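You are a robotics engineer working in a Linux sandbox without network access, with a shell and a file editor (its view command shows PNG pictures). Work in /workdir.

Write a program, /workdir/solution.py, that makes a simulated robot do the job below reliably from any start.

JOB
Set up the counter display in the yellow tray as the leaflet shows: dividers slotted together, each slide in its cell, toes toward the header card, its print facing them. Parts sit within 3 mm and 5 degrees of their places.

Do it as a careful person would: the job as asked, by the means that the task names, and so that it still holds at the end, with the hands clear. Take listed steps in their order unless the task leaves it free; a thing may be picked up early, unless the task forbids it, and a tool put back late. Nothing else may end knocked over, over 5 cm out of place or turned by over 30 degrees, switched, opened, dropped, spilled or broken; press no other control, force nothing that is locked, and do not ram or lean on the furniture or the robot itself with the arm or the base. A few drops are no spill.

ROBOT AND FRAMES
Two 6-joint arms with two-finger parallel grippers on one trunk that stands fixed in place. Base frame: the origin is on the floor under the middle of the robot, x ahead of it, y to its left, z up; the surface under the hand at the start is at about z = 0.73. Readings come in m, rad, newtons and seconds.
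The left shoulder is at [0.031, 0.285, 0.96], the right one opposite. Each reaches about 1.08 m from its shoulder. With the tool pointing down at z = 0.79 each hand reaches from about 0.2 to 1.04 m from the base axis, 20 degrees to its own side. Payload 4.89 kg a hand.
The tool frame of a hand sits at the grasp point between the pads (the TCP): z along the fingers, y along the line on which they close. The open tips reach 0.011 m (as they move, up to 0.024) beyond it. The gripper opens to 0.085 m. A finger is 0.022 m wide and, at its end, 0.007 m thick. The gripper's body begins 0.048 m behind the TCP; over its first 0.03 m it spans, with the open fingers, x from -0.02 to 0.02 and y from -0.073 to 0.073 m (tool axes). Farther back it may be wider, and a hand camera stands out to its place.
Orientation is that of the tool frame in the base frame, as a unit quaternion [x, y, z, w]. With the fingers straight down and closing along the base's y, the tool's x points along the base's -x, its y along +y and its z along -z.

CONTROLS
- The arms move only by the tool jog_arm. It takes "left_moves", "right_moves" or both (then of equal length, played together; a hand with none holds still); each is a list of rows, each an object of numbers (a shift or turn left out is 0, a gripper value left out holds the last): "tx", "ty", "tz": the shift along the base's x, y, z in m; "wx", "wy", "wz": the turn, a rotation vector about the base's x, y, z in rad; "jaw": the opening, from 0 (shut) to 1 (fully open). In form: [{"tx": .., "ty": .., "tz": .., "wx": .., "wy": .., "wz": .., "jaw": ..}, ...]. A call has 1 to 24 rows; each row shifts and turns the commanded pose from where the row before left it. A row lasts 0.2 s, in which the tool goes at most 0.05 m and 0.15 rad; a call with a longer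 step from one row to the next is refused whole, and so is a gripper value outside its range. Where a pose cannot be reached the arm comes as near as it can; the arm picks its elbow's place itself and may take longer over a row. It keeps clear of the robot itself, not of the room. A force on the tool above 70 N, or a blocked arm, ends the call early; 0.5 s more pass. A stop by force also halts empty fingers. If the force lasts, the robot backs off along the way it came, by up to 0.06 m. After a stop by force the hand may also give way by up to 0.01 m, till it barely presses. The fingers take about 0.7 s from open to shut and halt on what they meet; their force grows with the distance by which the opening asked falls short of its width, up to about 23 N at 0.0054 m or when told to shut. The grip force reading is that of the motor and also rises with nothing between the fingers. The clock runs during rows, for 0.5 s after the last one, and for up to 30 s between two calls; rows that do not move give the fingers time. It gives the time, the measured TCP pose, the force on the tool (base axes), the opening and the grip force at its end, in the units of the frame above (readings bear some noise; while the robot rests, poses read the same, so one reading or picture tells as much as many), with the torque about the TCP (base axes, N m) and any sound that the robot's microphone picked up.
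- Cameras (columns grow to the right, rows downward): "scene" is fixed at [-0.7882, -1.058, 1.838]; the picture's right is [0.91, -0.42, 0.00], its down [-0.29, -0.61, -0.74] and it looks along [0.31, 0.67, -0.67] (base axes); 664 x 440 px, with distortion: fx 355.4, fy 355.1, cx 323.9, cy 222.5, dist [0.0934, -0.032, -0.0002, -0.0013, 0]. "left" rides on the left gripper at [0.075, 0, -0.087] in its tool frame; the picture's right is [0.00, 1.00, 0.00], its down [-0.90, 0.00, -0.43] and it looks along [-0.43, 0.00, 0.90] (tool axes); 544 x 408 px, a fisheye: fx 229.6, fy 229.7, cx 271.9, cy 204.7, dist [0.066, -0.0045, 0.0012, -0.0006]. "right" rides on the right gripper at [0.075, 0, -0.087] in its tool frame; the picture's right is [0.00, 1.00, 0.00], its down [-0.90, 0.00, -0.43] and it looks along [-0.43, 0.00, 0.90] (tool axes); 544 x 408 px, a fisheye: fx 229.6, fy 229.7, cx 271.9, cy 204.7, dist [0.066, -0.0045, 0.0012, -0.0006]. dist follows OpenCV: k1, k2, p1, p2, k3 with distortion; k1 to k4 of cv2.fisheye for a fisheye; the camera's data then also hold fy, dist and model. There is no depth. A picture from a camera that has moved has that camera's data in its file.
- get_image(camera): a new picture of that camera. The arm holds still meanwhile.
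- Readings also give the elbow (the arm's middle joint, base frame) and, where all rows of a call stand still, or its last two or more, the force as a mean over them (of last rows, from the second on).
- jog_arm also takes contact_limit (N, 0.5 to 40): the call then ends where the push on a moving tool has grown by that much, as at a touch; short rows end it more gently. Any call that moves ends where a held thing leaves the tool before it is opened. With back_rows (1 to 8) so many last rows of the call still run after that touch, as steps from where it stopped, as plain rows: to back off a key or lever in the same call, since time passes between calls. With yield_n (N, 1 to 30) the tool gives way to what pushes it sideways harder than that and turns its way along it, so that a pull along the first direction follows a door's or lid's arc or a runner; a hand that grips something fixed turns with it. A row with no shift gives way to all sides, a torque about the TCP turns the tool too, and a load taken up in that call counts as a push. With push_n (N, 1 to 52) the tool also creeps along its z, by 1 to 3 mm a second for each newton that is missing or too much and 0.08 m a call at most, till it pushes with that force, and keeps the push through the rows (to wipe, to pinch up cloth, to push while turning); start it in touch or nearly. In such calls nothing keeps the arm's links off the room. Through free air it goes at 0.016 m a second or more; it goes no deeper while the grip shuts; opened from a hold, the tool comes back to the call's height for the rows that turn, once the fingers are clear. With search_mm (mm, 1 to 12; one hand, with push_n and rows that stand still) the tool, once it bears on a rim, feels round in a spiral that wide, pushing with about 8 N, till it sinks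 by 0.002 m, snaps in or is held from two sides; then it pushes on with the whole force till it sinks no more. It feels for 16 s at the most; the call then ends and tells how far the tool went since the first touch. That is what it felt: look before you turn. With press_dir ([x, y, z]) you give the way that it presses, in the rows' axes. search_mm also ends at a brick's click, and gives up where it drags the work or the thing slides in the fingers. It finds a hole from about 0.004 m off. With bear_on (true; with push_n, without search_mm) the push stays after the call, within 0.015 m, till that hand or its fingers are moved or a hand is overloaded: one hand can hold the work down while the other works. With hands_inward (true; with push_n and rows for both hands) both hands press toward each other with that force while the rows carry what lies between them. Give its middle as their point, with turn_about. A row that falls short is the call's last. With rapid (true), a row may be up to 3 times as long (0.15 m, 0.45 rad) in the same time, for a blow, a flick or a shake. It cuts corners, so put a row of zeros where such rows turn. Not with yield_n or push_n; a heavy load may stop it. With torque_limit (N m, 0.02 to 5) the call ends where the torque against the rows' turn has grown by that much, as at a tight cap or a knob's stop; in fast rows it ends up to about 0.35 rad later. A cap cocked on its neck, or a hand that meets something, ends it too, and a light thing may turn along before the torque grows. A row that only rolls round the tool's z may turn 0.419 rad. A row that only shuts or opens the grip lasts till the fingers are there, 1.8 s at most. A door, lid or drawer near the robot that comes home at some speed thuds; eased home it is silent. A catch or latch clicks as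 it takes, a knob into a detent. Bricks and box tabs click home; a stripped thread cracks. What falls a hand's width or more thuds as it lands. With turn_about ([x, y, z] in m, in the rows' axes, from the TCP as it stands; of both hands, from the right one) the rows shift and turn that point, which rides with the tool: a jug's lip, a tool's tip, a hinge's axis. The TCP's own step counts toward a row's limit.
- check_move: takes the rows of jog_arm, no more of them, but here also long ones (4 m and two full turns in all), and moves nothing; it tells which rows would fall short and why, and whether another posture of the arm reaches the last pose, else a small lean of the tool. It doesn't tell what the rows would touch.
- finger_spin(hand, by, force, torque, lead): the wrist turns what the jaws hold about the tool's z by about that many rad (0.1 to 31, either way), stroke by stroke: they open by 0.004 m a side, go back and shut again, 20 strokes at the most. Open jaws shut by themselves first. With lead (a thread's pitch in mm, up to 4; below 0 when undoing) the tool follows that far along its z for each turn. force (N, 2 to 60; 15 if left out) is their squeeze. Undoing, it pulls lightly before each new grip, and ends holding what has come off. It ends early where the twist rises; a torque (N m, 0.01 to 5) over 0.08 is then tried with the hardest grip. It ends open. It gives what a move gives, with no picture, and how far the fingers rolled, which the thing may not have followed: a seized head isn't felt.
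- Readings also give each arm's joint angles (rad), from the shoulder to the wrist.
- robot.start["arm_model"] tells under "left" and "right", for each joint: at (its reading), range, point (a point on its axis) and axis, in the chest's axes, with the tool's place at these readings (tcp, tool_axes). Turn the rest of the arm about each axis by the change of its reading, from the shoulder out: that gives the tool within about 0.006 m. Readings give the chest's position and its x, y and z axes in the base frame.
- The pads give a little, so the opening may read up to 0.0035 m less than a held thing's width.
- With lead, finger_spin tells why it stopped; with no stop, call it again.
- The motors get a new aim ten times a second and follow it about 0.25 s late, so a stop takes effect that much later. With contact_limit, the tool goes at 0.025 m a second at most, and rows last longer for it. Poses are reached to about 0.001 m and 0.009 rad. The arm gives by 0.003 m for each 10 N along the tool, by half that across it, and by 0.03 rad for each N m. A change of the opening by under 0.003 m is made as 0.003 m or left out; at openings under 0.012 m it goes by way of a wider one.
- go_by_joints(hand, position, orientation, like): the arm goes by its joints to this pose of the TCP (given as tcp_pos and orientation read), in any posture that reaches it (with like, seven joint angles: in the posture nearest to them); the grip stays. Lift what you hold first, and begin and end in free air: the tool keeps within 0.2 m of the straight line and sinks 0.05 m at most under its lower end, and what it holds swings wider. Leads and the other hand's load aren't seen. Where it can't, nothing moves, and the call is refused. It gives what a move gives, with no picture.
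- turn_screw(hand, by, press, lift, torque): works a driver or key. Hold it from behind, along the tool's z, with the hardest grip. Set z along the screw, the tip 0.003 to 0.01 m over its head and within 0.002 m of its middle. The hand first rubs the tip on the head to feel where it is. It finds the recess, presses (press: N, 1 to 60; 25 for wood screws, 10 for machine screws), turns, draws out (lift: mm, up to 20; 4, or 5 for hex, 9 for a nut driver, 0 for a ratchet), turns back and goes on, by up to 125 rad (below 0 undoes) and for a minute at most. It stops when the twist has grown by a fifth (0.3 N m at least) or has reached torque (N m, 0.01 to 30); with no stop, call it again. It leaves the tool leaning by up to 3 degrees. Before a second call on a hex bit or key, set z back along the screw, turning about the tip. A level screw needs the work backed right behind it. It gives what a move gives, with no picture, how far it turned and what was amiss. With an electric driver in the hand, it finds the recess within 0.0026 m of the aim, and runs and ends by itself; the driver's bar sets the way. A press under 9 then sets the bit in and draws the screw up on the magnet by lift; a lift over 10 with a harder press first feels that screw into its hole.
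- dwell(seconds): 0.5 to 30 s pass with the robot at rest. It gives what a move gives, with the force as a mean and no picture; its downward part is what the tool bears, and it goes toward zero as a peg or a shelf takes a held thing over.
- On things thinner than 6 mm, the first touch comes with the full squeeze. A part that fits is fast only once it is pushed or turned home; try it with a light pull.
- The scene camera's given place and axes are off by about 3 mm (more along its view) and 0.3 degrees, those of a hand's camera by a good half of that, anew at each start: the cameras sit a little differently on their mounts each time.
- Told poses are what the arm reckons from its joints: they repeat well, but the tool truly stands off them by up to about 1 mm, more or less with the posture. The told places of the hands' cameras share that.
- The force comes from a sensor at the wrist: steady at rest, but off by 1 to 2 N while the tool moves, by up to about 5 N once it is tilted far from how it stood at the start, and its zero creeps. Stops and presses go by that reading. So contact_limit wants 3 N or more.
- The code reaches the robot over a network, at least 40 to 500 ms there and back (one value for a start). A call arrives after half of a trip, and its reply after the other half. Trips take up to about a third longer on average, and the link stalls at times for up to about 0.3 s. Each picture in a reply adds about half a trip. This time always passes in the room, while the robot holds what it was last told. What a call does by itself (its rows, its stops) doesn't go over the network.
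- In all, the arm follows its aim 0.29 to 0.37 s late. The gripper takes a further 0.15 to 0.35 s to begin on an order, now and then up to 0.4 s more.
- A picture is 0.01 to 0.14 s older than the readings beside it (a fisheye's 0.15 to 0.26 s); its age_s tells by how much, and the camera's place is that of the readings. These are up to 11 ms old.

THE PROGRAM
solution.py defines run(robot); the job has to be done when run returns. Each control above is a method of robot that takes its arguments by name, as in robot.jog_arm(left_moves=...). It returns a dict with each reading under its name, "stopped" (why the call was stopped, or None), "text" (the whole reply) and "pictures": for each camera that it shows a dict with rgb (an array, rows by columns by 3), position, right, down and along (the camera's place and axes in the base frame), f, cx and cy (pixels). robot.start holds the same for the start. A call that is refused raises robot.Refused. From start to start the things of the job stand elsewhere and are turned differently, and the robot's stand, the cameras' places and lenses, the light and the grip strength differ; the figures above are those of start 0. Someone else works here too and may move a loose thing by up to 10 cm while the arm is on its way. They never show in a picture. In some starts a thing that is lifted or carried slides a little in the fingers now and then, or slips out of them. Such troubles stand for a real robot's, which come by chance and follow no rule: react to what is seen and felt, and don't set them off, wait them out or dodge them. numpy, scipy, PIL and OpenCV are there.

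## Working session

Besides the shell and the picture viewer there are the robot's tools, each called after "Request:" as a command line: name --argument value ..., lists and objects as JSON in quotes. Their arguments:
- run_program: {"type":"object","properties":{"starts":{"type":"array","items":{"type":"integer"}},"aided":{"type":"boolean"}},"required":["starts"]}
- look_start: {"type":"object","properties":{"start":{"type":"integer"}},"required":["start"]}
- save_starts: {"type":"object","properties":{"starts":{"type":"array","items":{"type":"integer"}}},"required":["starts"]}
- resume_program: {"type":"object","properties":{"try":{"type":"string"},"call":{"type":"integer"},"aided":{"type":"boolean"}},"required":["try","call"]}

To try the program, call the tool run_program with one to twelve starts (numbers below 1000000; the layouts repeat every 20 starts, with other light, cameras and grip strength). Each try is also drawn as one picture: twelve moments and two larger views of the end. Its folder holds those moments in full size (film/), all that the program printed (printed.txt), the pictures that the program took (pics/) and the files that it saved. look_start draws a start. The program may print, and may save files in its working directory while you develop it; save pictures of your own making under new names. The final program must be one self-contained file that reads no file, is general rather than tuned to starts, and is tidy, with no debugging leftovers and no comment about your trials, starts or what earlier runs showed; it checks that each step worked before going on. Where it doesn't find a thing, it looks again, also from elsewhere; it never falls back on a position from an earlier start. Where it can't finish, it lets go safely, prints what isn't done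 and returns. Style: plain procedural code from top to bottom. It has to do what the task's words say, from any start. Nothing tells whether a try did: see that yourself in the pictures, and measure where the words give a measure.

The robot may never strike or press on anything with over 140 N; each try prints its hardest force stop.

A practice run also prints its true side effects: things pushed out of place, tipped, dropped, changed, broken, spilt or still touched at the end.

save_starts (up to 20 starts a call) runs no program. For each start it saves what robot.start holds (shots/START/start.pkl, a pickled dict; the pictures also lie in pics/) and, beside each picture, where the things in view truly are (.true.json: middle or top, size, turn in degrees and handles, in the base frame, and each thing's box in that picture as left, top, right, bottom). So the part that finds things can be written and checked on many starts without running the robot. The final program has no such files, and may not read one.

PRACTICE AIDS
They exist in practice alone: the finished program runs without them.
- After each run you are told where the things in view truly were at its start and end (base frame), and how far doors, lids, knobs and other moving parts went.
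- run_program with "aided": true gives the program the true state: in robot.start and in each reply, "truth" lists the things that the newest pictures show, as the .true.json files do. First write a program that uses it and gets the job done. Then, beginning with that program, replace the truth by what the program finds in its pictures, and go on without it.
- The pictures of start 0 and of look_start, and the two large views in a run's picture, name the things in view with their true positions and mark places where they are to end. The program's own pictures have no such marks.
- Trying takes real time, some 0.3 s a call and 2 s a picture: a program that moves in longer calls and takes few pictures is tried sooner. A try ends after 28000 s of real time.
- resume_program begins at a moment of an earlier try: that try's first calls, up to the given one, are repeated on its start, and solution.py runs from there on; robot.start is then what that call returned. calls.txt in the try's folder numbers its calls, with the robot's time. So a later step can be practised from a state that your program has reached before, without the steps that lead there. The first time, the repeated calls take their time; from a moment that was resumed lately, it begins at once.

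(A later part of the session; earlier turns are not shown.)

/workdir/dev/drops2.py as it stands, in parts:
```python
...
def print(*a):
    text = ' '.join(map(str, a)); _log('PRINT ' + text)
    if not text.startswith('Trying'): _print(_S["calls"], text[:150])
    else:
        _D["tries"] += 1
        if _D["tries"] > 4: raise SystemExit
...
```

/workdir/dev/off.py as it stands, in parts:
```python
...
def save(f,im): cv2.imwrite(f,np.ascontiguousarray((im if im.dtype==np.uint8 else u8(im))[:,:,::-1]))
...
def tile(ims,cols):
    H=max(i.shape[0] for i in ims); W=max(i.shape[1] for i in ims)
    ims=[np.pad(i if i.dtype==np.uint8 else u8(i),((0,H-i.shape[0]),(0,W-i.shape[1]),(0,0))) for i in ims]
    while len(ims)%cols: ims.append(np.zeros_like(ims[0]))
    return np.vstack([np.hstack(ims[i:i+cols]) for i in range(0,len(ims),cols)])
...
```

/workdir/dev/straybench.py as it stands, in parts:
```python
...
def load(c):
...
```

View /workdir/runs/047_start717/film.png

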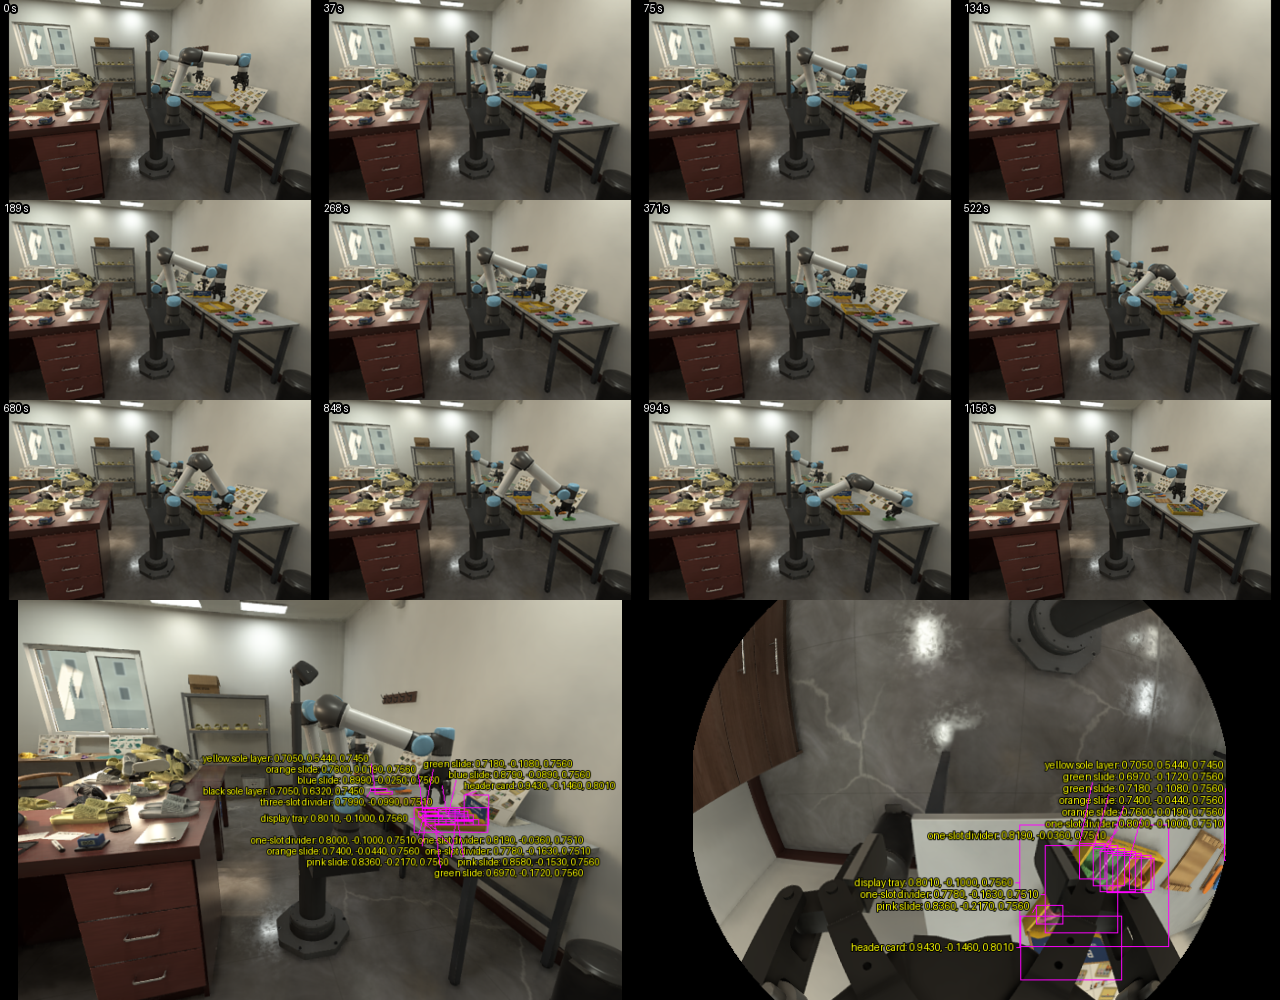

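View /tmp/a.png

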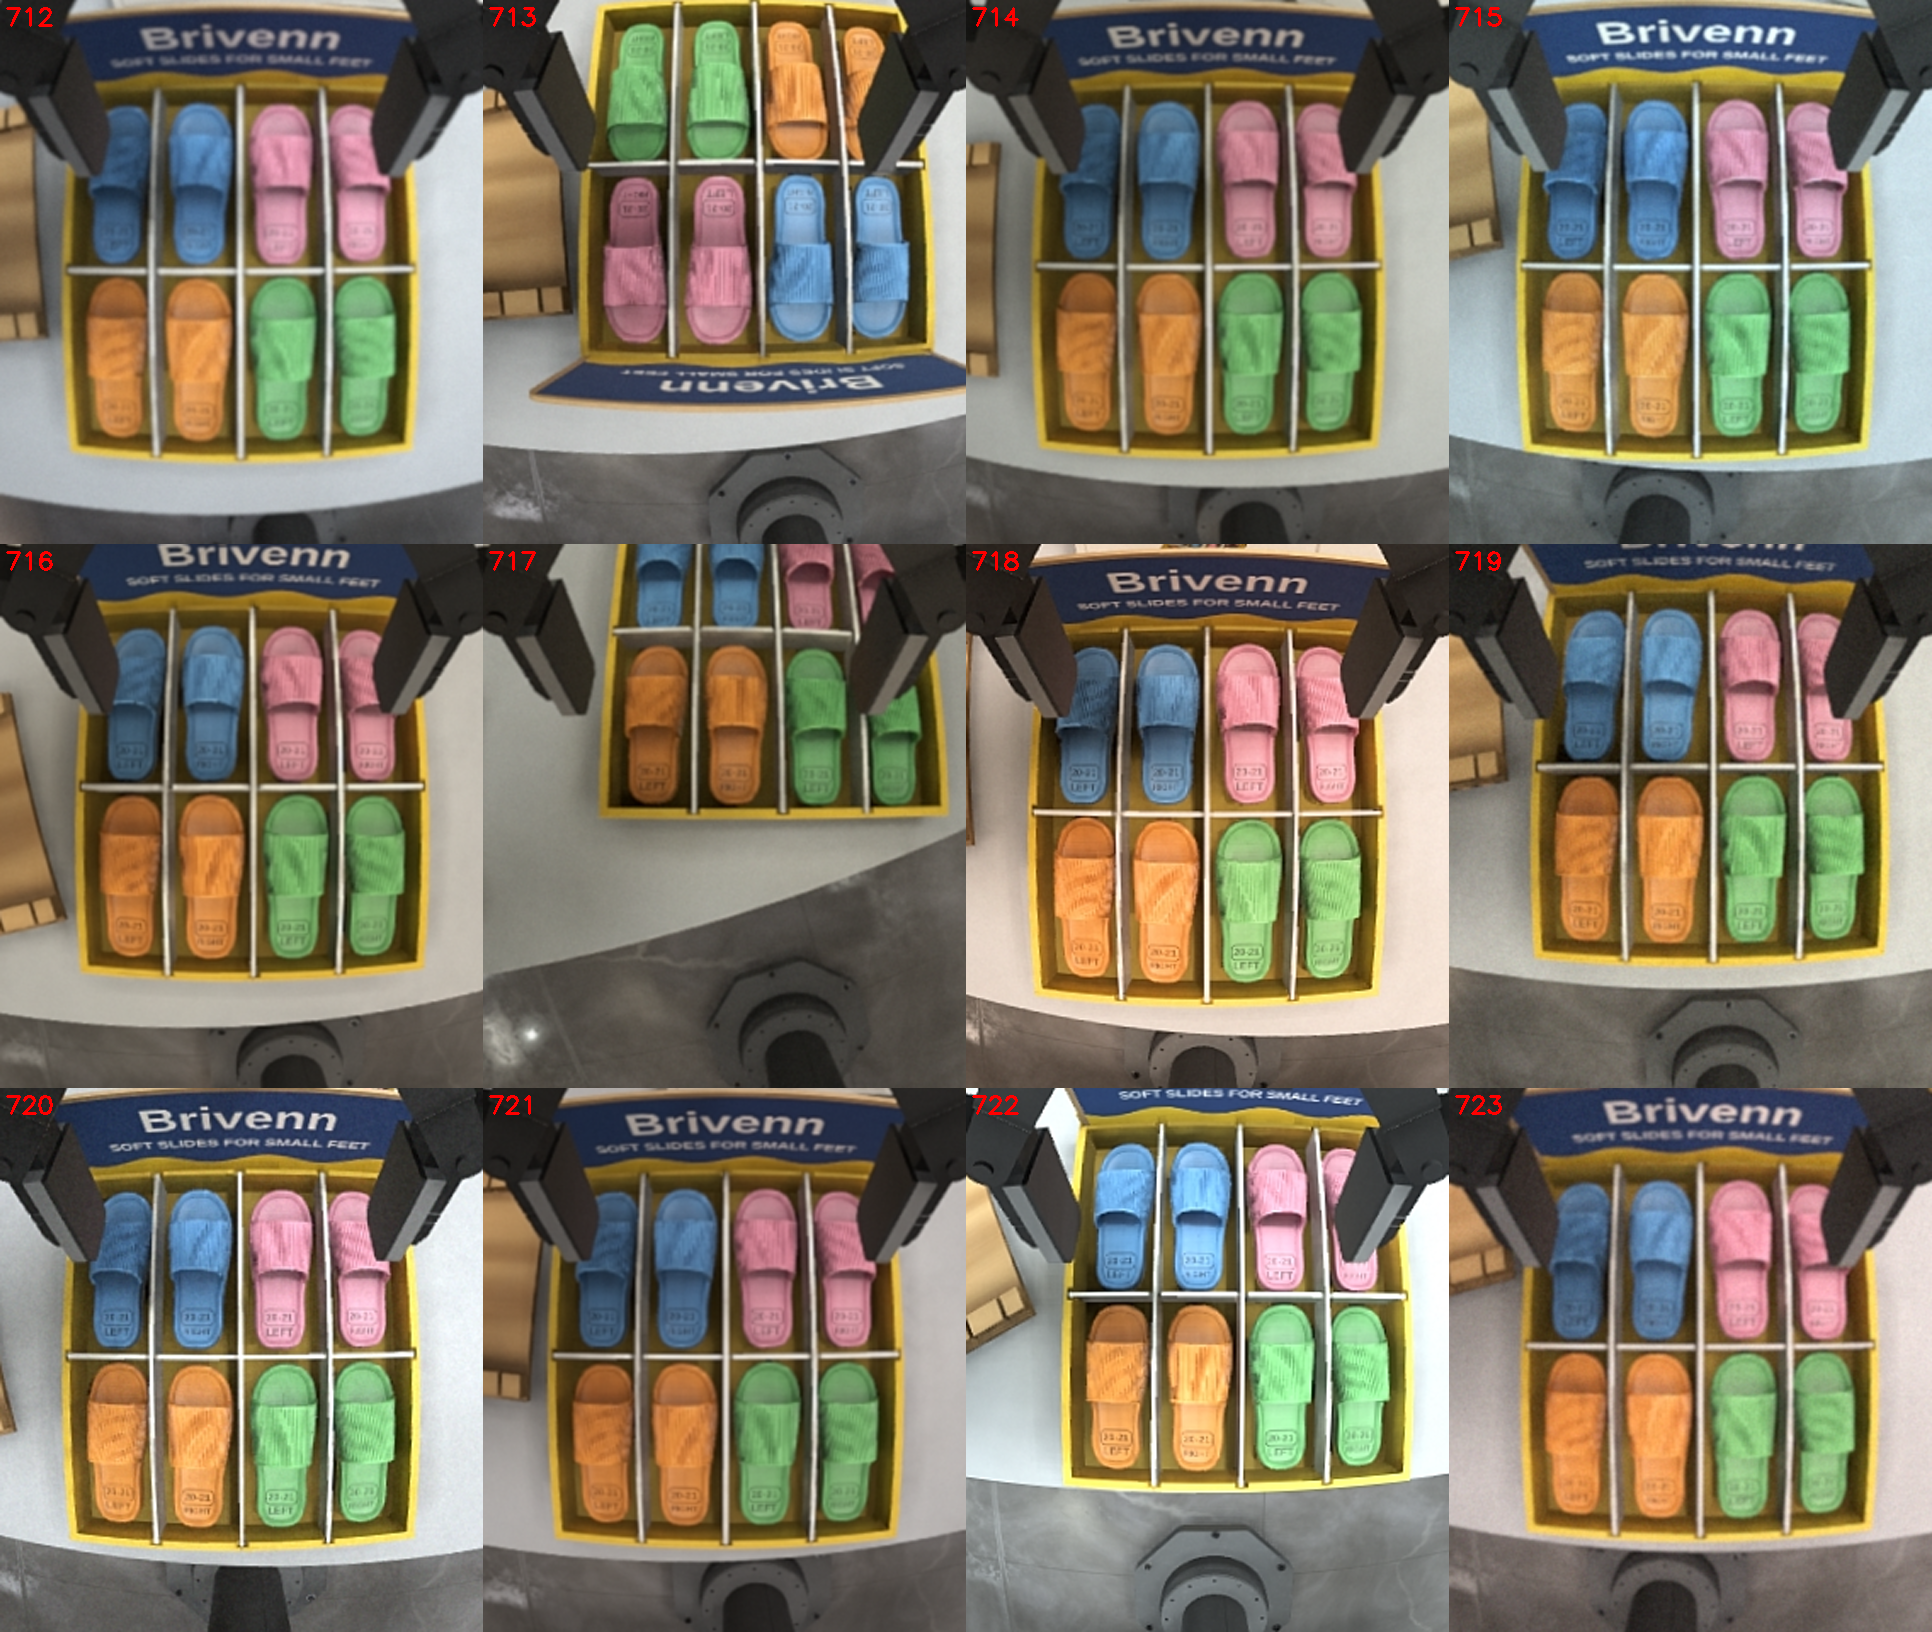

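```bash
cd /workdir && python3 /tmp/bias.py < /tmp/v047.txt; cat dev/before.py; cat runs/047_start717/printed.txt; head -60 runs/047_start717/calls.txt | cut -c1-200; ls runs/047_start717/pics | head -40
```

```text
712 yaw -92.0 slides mean [-0.6  0.8] sd [0.5 0.7] cards [-0.8  0.7] head [array([-0.4, -0.9])]
713 yaw 86.0 slides mean [1.1 0.2] sd [0.7 0.6] cards [ 0.  -0.1] head [array([ 0.9, -1. ])]
714 yaw -88.0 slides mean [0.4 0.3] sd [0.5 0.6] cards [-0.7  0.3] head [array([0.6, 0.3])]
715 yaw -87.0 slides mean [0.5 0.3] sd [0.6 0.5] cards [-0.5  0.1] head [array([-0.3,  0.1])]
716 yaw -93.0 slides mean [-0.9  0.2] sd [0.5 0.6] cards [-0.7 -0.2] head [array([0.7, 0.2])]
717 yaw -108.0 slides mean [-0.9  0.5] sd [0.5 0.5] cards [-0.1 -0.1] head [array([0.8, 0.1])]
718 yaw -86.0 slides mean [ 0.7 -0.4] sd [0.5 0.5] cards [-0.5 -0.1] head [array([-1.2, -0.3])]
719 yaw -90.0 slides mean [0.3 0.6] sd [0.4 0.6] cards [-0.3 -0.5] head [array([-0.5,  1.4])]
720 yaw -88.0 slides mean [0.2 0.8] sd [0.5 0.4] cards [-0.2  0.1] head [array([1.6, 0.5])]
721 yaw -92.0 slides mean [0.2 0.6] sd [0.6 0.6] cards [-0.7 -0.1] head [array([-0.4,  0.3])]
722 yaw -91.0 slides mean [-1.1  0.2] sd [0.3 0.7] cards [-0.7 -0. ] head [array([-0.5,  0.3])]
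723 yaw -89.0 slides mean [0.1 0. ] sd [0.5 0.8] cards [-0.5  0. ] head [array([-0.5, -1.5])]
cross [-0.38 -0.05  0.  ] [0.47 0.33 0.  ]
long+67 [-0.73 -0.08  0.  ] [0.27 0.49 0.  ]
long+0 [-0.54  0.08  0.  ] [0.67 0.3  0.  ]
long-67 [-0.46  0.16  0.  ] [0.26 0.4  0.  ]
head [-0.01  0.06  0.01] [0.77 0.7  0.22]
blue+100 [-0.17  0.26 -0.35] [0.65 0.88 0.5 ]
blue+33 [-0.17  0.66 -0.9 ] [0.61 0.47 0.75]
pink-33 [-0.07  0.11 -0.26] [0.95 0.48 0.89]
pink-100 [-0.15  0.55 -0.62] [0.89 0.73 0.87]
oran+100 [ 0.01  0.44 -0.44] [0.76 0.7  0.63]
oran+33 [-0.1   0.58 -1.17] [0.69 0.55 0.57]
gree-33 [ 0.2   0.2  -0.53] [0.79 0.64 0.46]
gree-100 [-0.44  0.11 -0.44] [0.83 0.65 0.38]
"""before.py RUN start[:n] ...: the pictures before and at each fresh start"""
exec(open('/workdir/dev/off.py').read())
import sys
ims=[]
for s in sys.argv[2:]:
    d='/workdir/runs/%s_start%s'%(sys.argv[1],s)
    fs=sorted((f for f in glob.glob(d+'/pics/*.png') if not f.split('/')[-1].startswith('000')),key=lambda f:int(f.split('/')[-1].split('_')[0]))
    J=[json.load(open(f[:-4]+'.json')) for f in fs]
    for i,j in enumerate(J):
        if i>6 and abs(j['position'][2]-1.13)<0.003 and abs(J[i-1]['position'][2]-1.13)>0.003:
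            for f in fs[i-2:i+1]:
                im=cv2.imread(f)[:,:,::-1].copy(); cv2.putText(im,s+' '+f.split('/')[-1],(5,25),0,0.8,(255,0,0),2); ims.append(im)
            print(s,fs[i].split('/')[-1])
save('/tmp/a.png',tile(ims,3 if len(ims)<=12 else 6))
Trying again: the tray is not where it was.
Trying again: the right hand did not get to its place (stopped in row 5 (right hand): the held thing left the tool; the commanded pose is now the measured one).
1 3.6 s jog_arm
2 8.2 s jog_arm
3 8.7 s get_image
4 12.7 s jog_arm
5 13.2 s get_image
6 18.7 s jog_arm
7 19.1 s get_image
8 24.8 s jog_arm
9 25.3 s get_image
10 30.8 s jog_arm
11 31.3 s get_image
12 37.0 s jog_arm
13 42.0 s jog_arm
14 42.5 s get_image
15 48.2 s jog_arm
16 48.7 s get_image
17 54.4 s jog_arm
18 54.9 s get_image
19 60.4 s jog_arm
20 60.9 s get_image
21 66.9 s jog_arm
22 67.4 s get_image
23 74.5 s jog_arm
24 78.1 s jog_arm
25 80.3 s jog_arm
26 85.9 s jog_arm
27 88.3 s jog_arm
28 90.5 s jog_arm
29 96.3 s jog_arm
30 96.8 s get_image
31 102.7 s jog_arm
32 103.2 s get_image
33 111.7 s jog_arm
34 112.2 s get_image
35 115.1 s jog_arm
36 115.6 s get_image
37 117.9 s jog_arm
38 121.1 s jog_arm
39 123.3 s jog_arm
40 126.4 s jog_arm
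41 130.2 s jog_arm
42 133.9 s jog_arm
43 135.7 s jog_arm
44 136.2 s get_image
45 141.1 s jog_arm
46 141.6 s get_image
47 143.8 s jog_arm
48 145.9 s jog_arm
49 147.8 s jog_arm
50 149.6 s jog_arm
51 151.4 s jog_arm
52 155.0 s jog_arm
53 158.4 s jog_arm
54 161.4 s jog_arm
55 163.9 s jog_arm
56 166.2 s jog_arm
57 166.7 s get_image
58 171.6 s jog_arm
59 177.6 s jog_arm
60 180.8 s jog_arm
000_left.json
000_left.png
000_right.json
000_right.png
000_scene.json
000_scene.png
004_right.json
004_right.png
006_right.json
006_right.png
010_right.json
010_right.png
013_right.json
013_right.png
016_right.json
016_right.png
021_left.json
021_left.png
024_left.json
024_left.png
027_left.json
027_left.png
030_left.json
030_left.png
033_left.json
033_left.png
045_left.json
045_left.png
048_left.json
048_left.png
051_left.json
051_left.png
053_left.json
053_left.png
064_left.json
064_left.png
067_right.json
067_right.png
080_right.json
080_right.png
```

```bash
cd /workdir && cat > /tmp/t717.py <<'EOF'
exec(open('/workdir/dev/off.py').read())
d='/workdir/runs/047_start717'
fs=sorted((f for f in glob.glob(d+'/pics/*.png') if 'scene' not in f),key=lambda f:int(f.split('/')[-1].split('_')[0]))
fs=fs[2:17]+fs[-3:]
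ims=[]
for f in fs:
    im=cv2.imread(f)[:,:,::-1][::-1,::-1].copy(); cv2.putText(im,f.split('/')[-1],(5,25),0,0.8,(255,0,0),2); ims.append(cv2.resize(im,None,fx=0.7,fy=0.7,interpolation=cv2.INTER_AREA))
    print(f.split('/')[-1], np.round(json.load(open(f[:-4]+'.json'))['position'],3))
save('/tmp/b.png',tile(ims,5))
EOF
python3 /tmp/t717.py; python3 dev/before.py 047 713 714 717 718 721 723
```

```text
004_right.png [0.599 0.051 1.13 ]
006_right.png [ 0.747 -0.027  1.031]
010_right.png [ 0.81  -0.041  1.02 ]
013_right.png [0.619 0.006 0.95 ]
016_right.png [0.839 0.036 1.021]
021_left.png [0.752 0.036 1.031]
024_left.png [ 0.84  -0.024  1.021]
027_left.png [0.62  0.004 0.951]
030_left.png [0.813 0.05  1.021]
033_left.png [0.729 0.062 1.06 ]
045_left.png [0.715 0.032 1.06 ]
048_left.png [0.791 0.205 1.06 ]
051_left.png [0.699 0.331 1.007]
053_left.png [0.699 0.331 0.905]
064_left.png [0.762 0.08  0.918]
465_left.png [ 0.671 -0.014  1.06 ]
467_left.png [ 0.674 -0.014  1.06 ]
470_right.png [ 0.773 -0.195  1.06 ]
713 133_left.png
713 375_left.png
714 327_left.png
717 176_right.png
717 314_left.png
718 113_left.png
718 215_left.png
721 150_left.png
721 174_left.png
723 293_left.png
```

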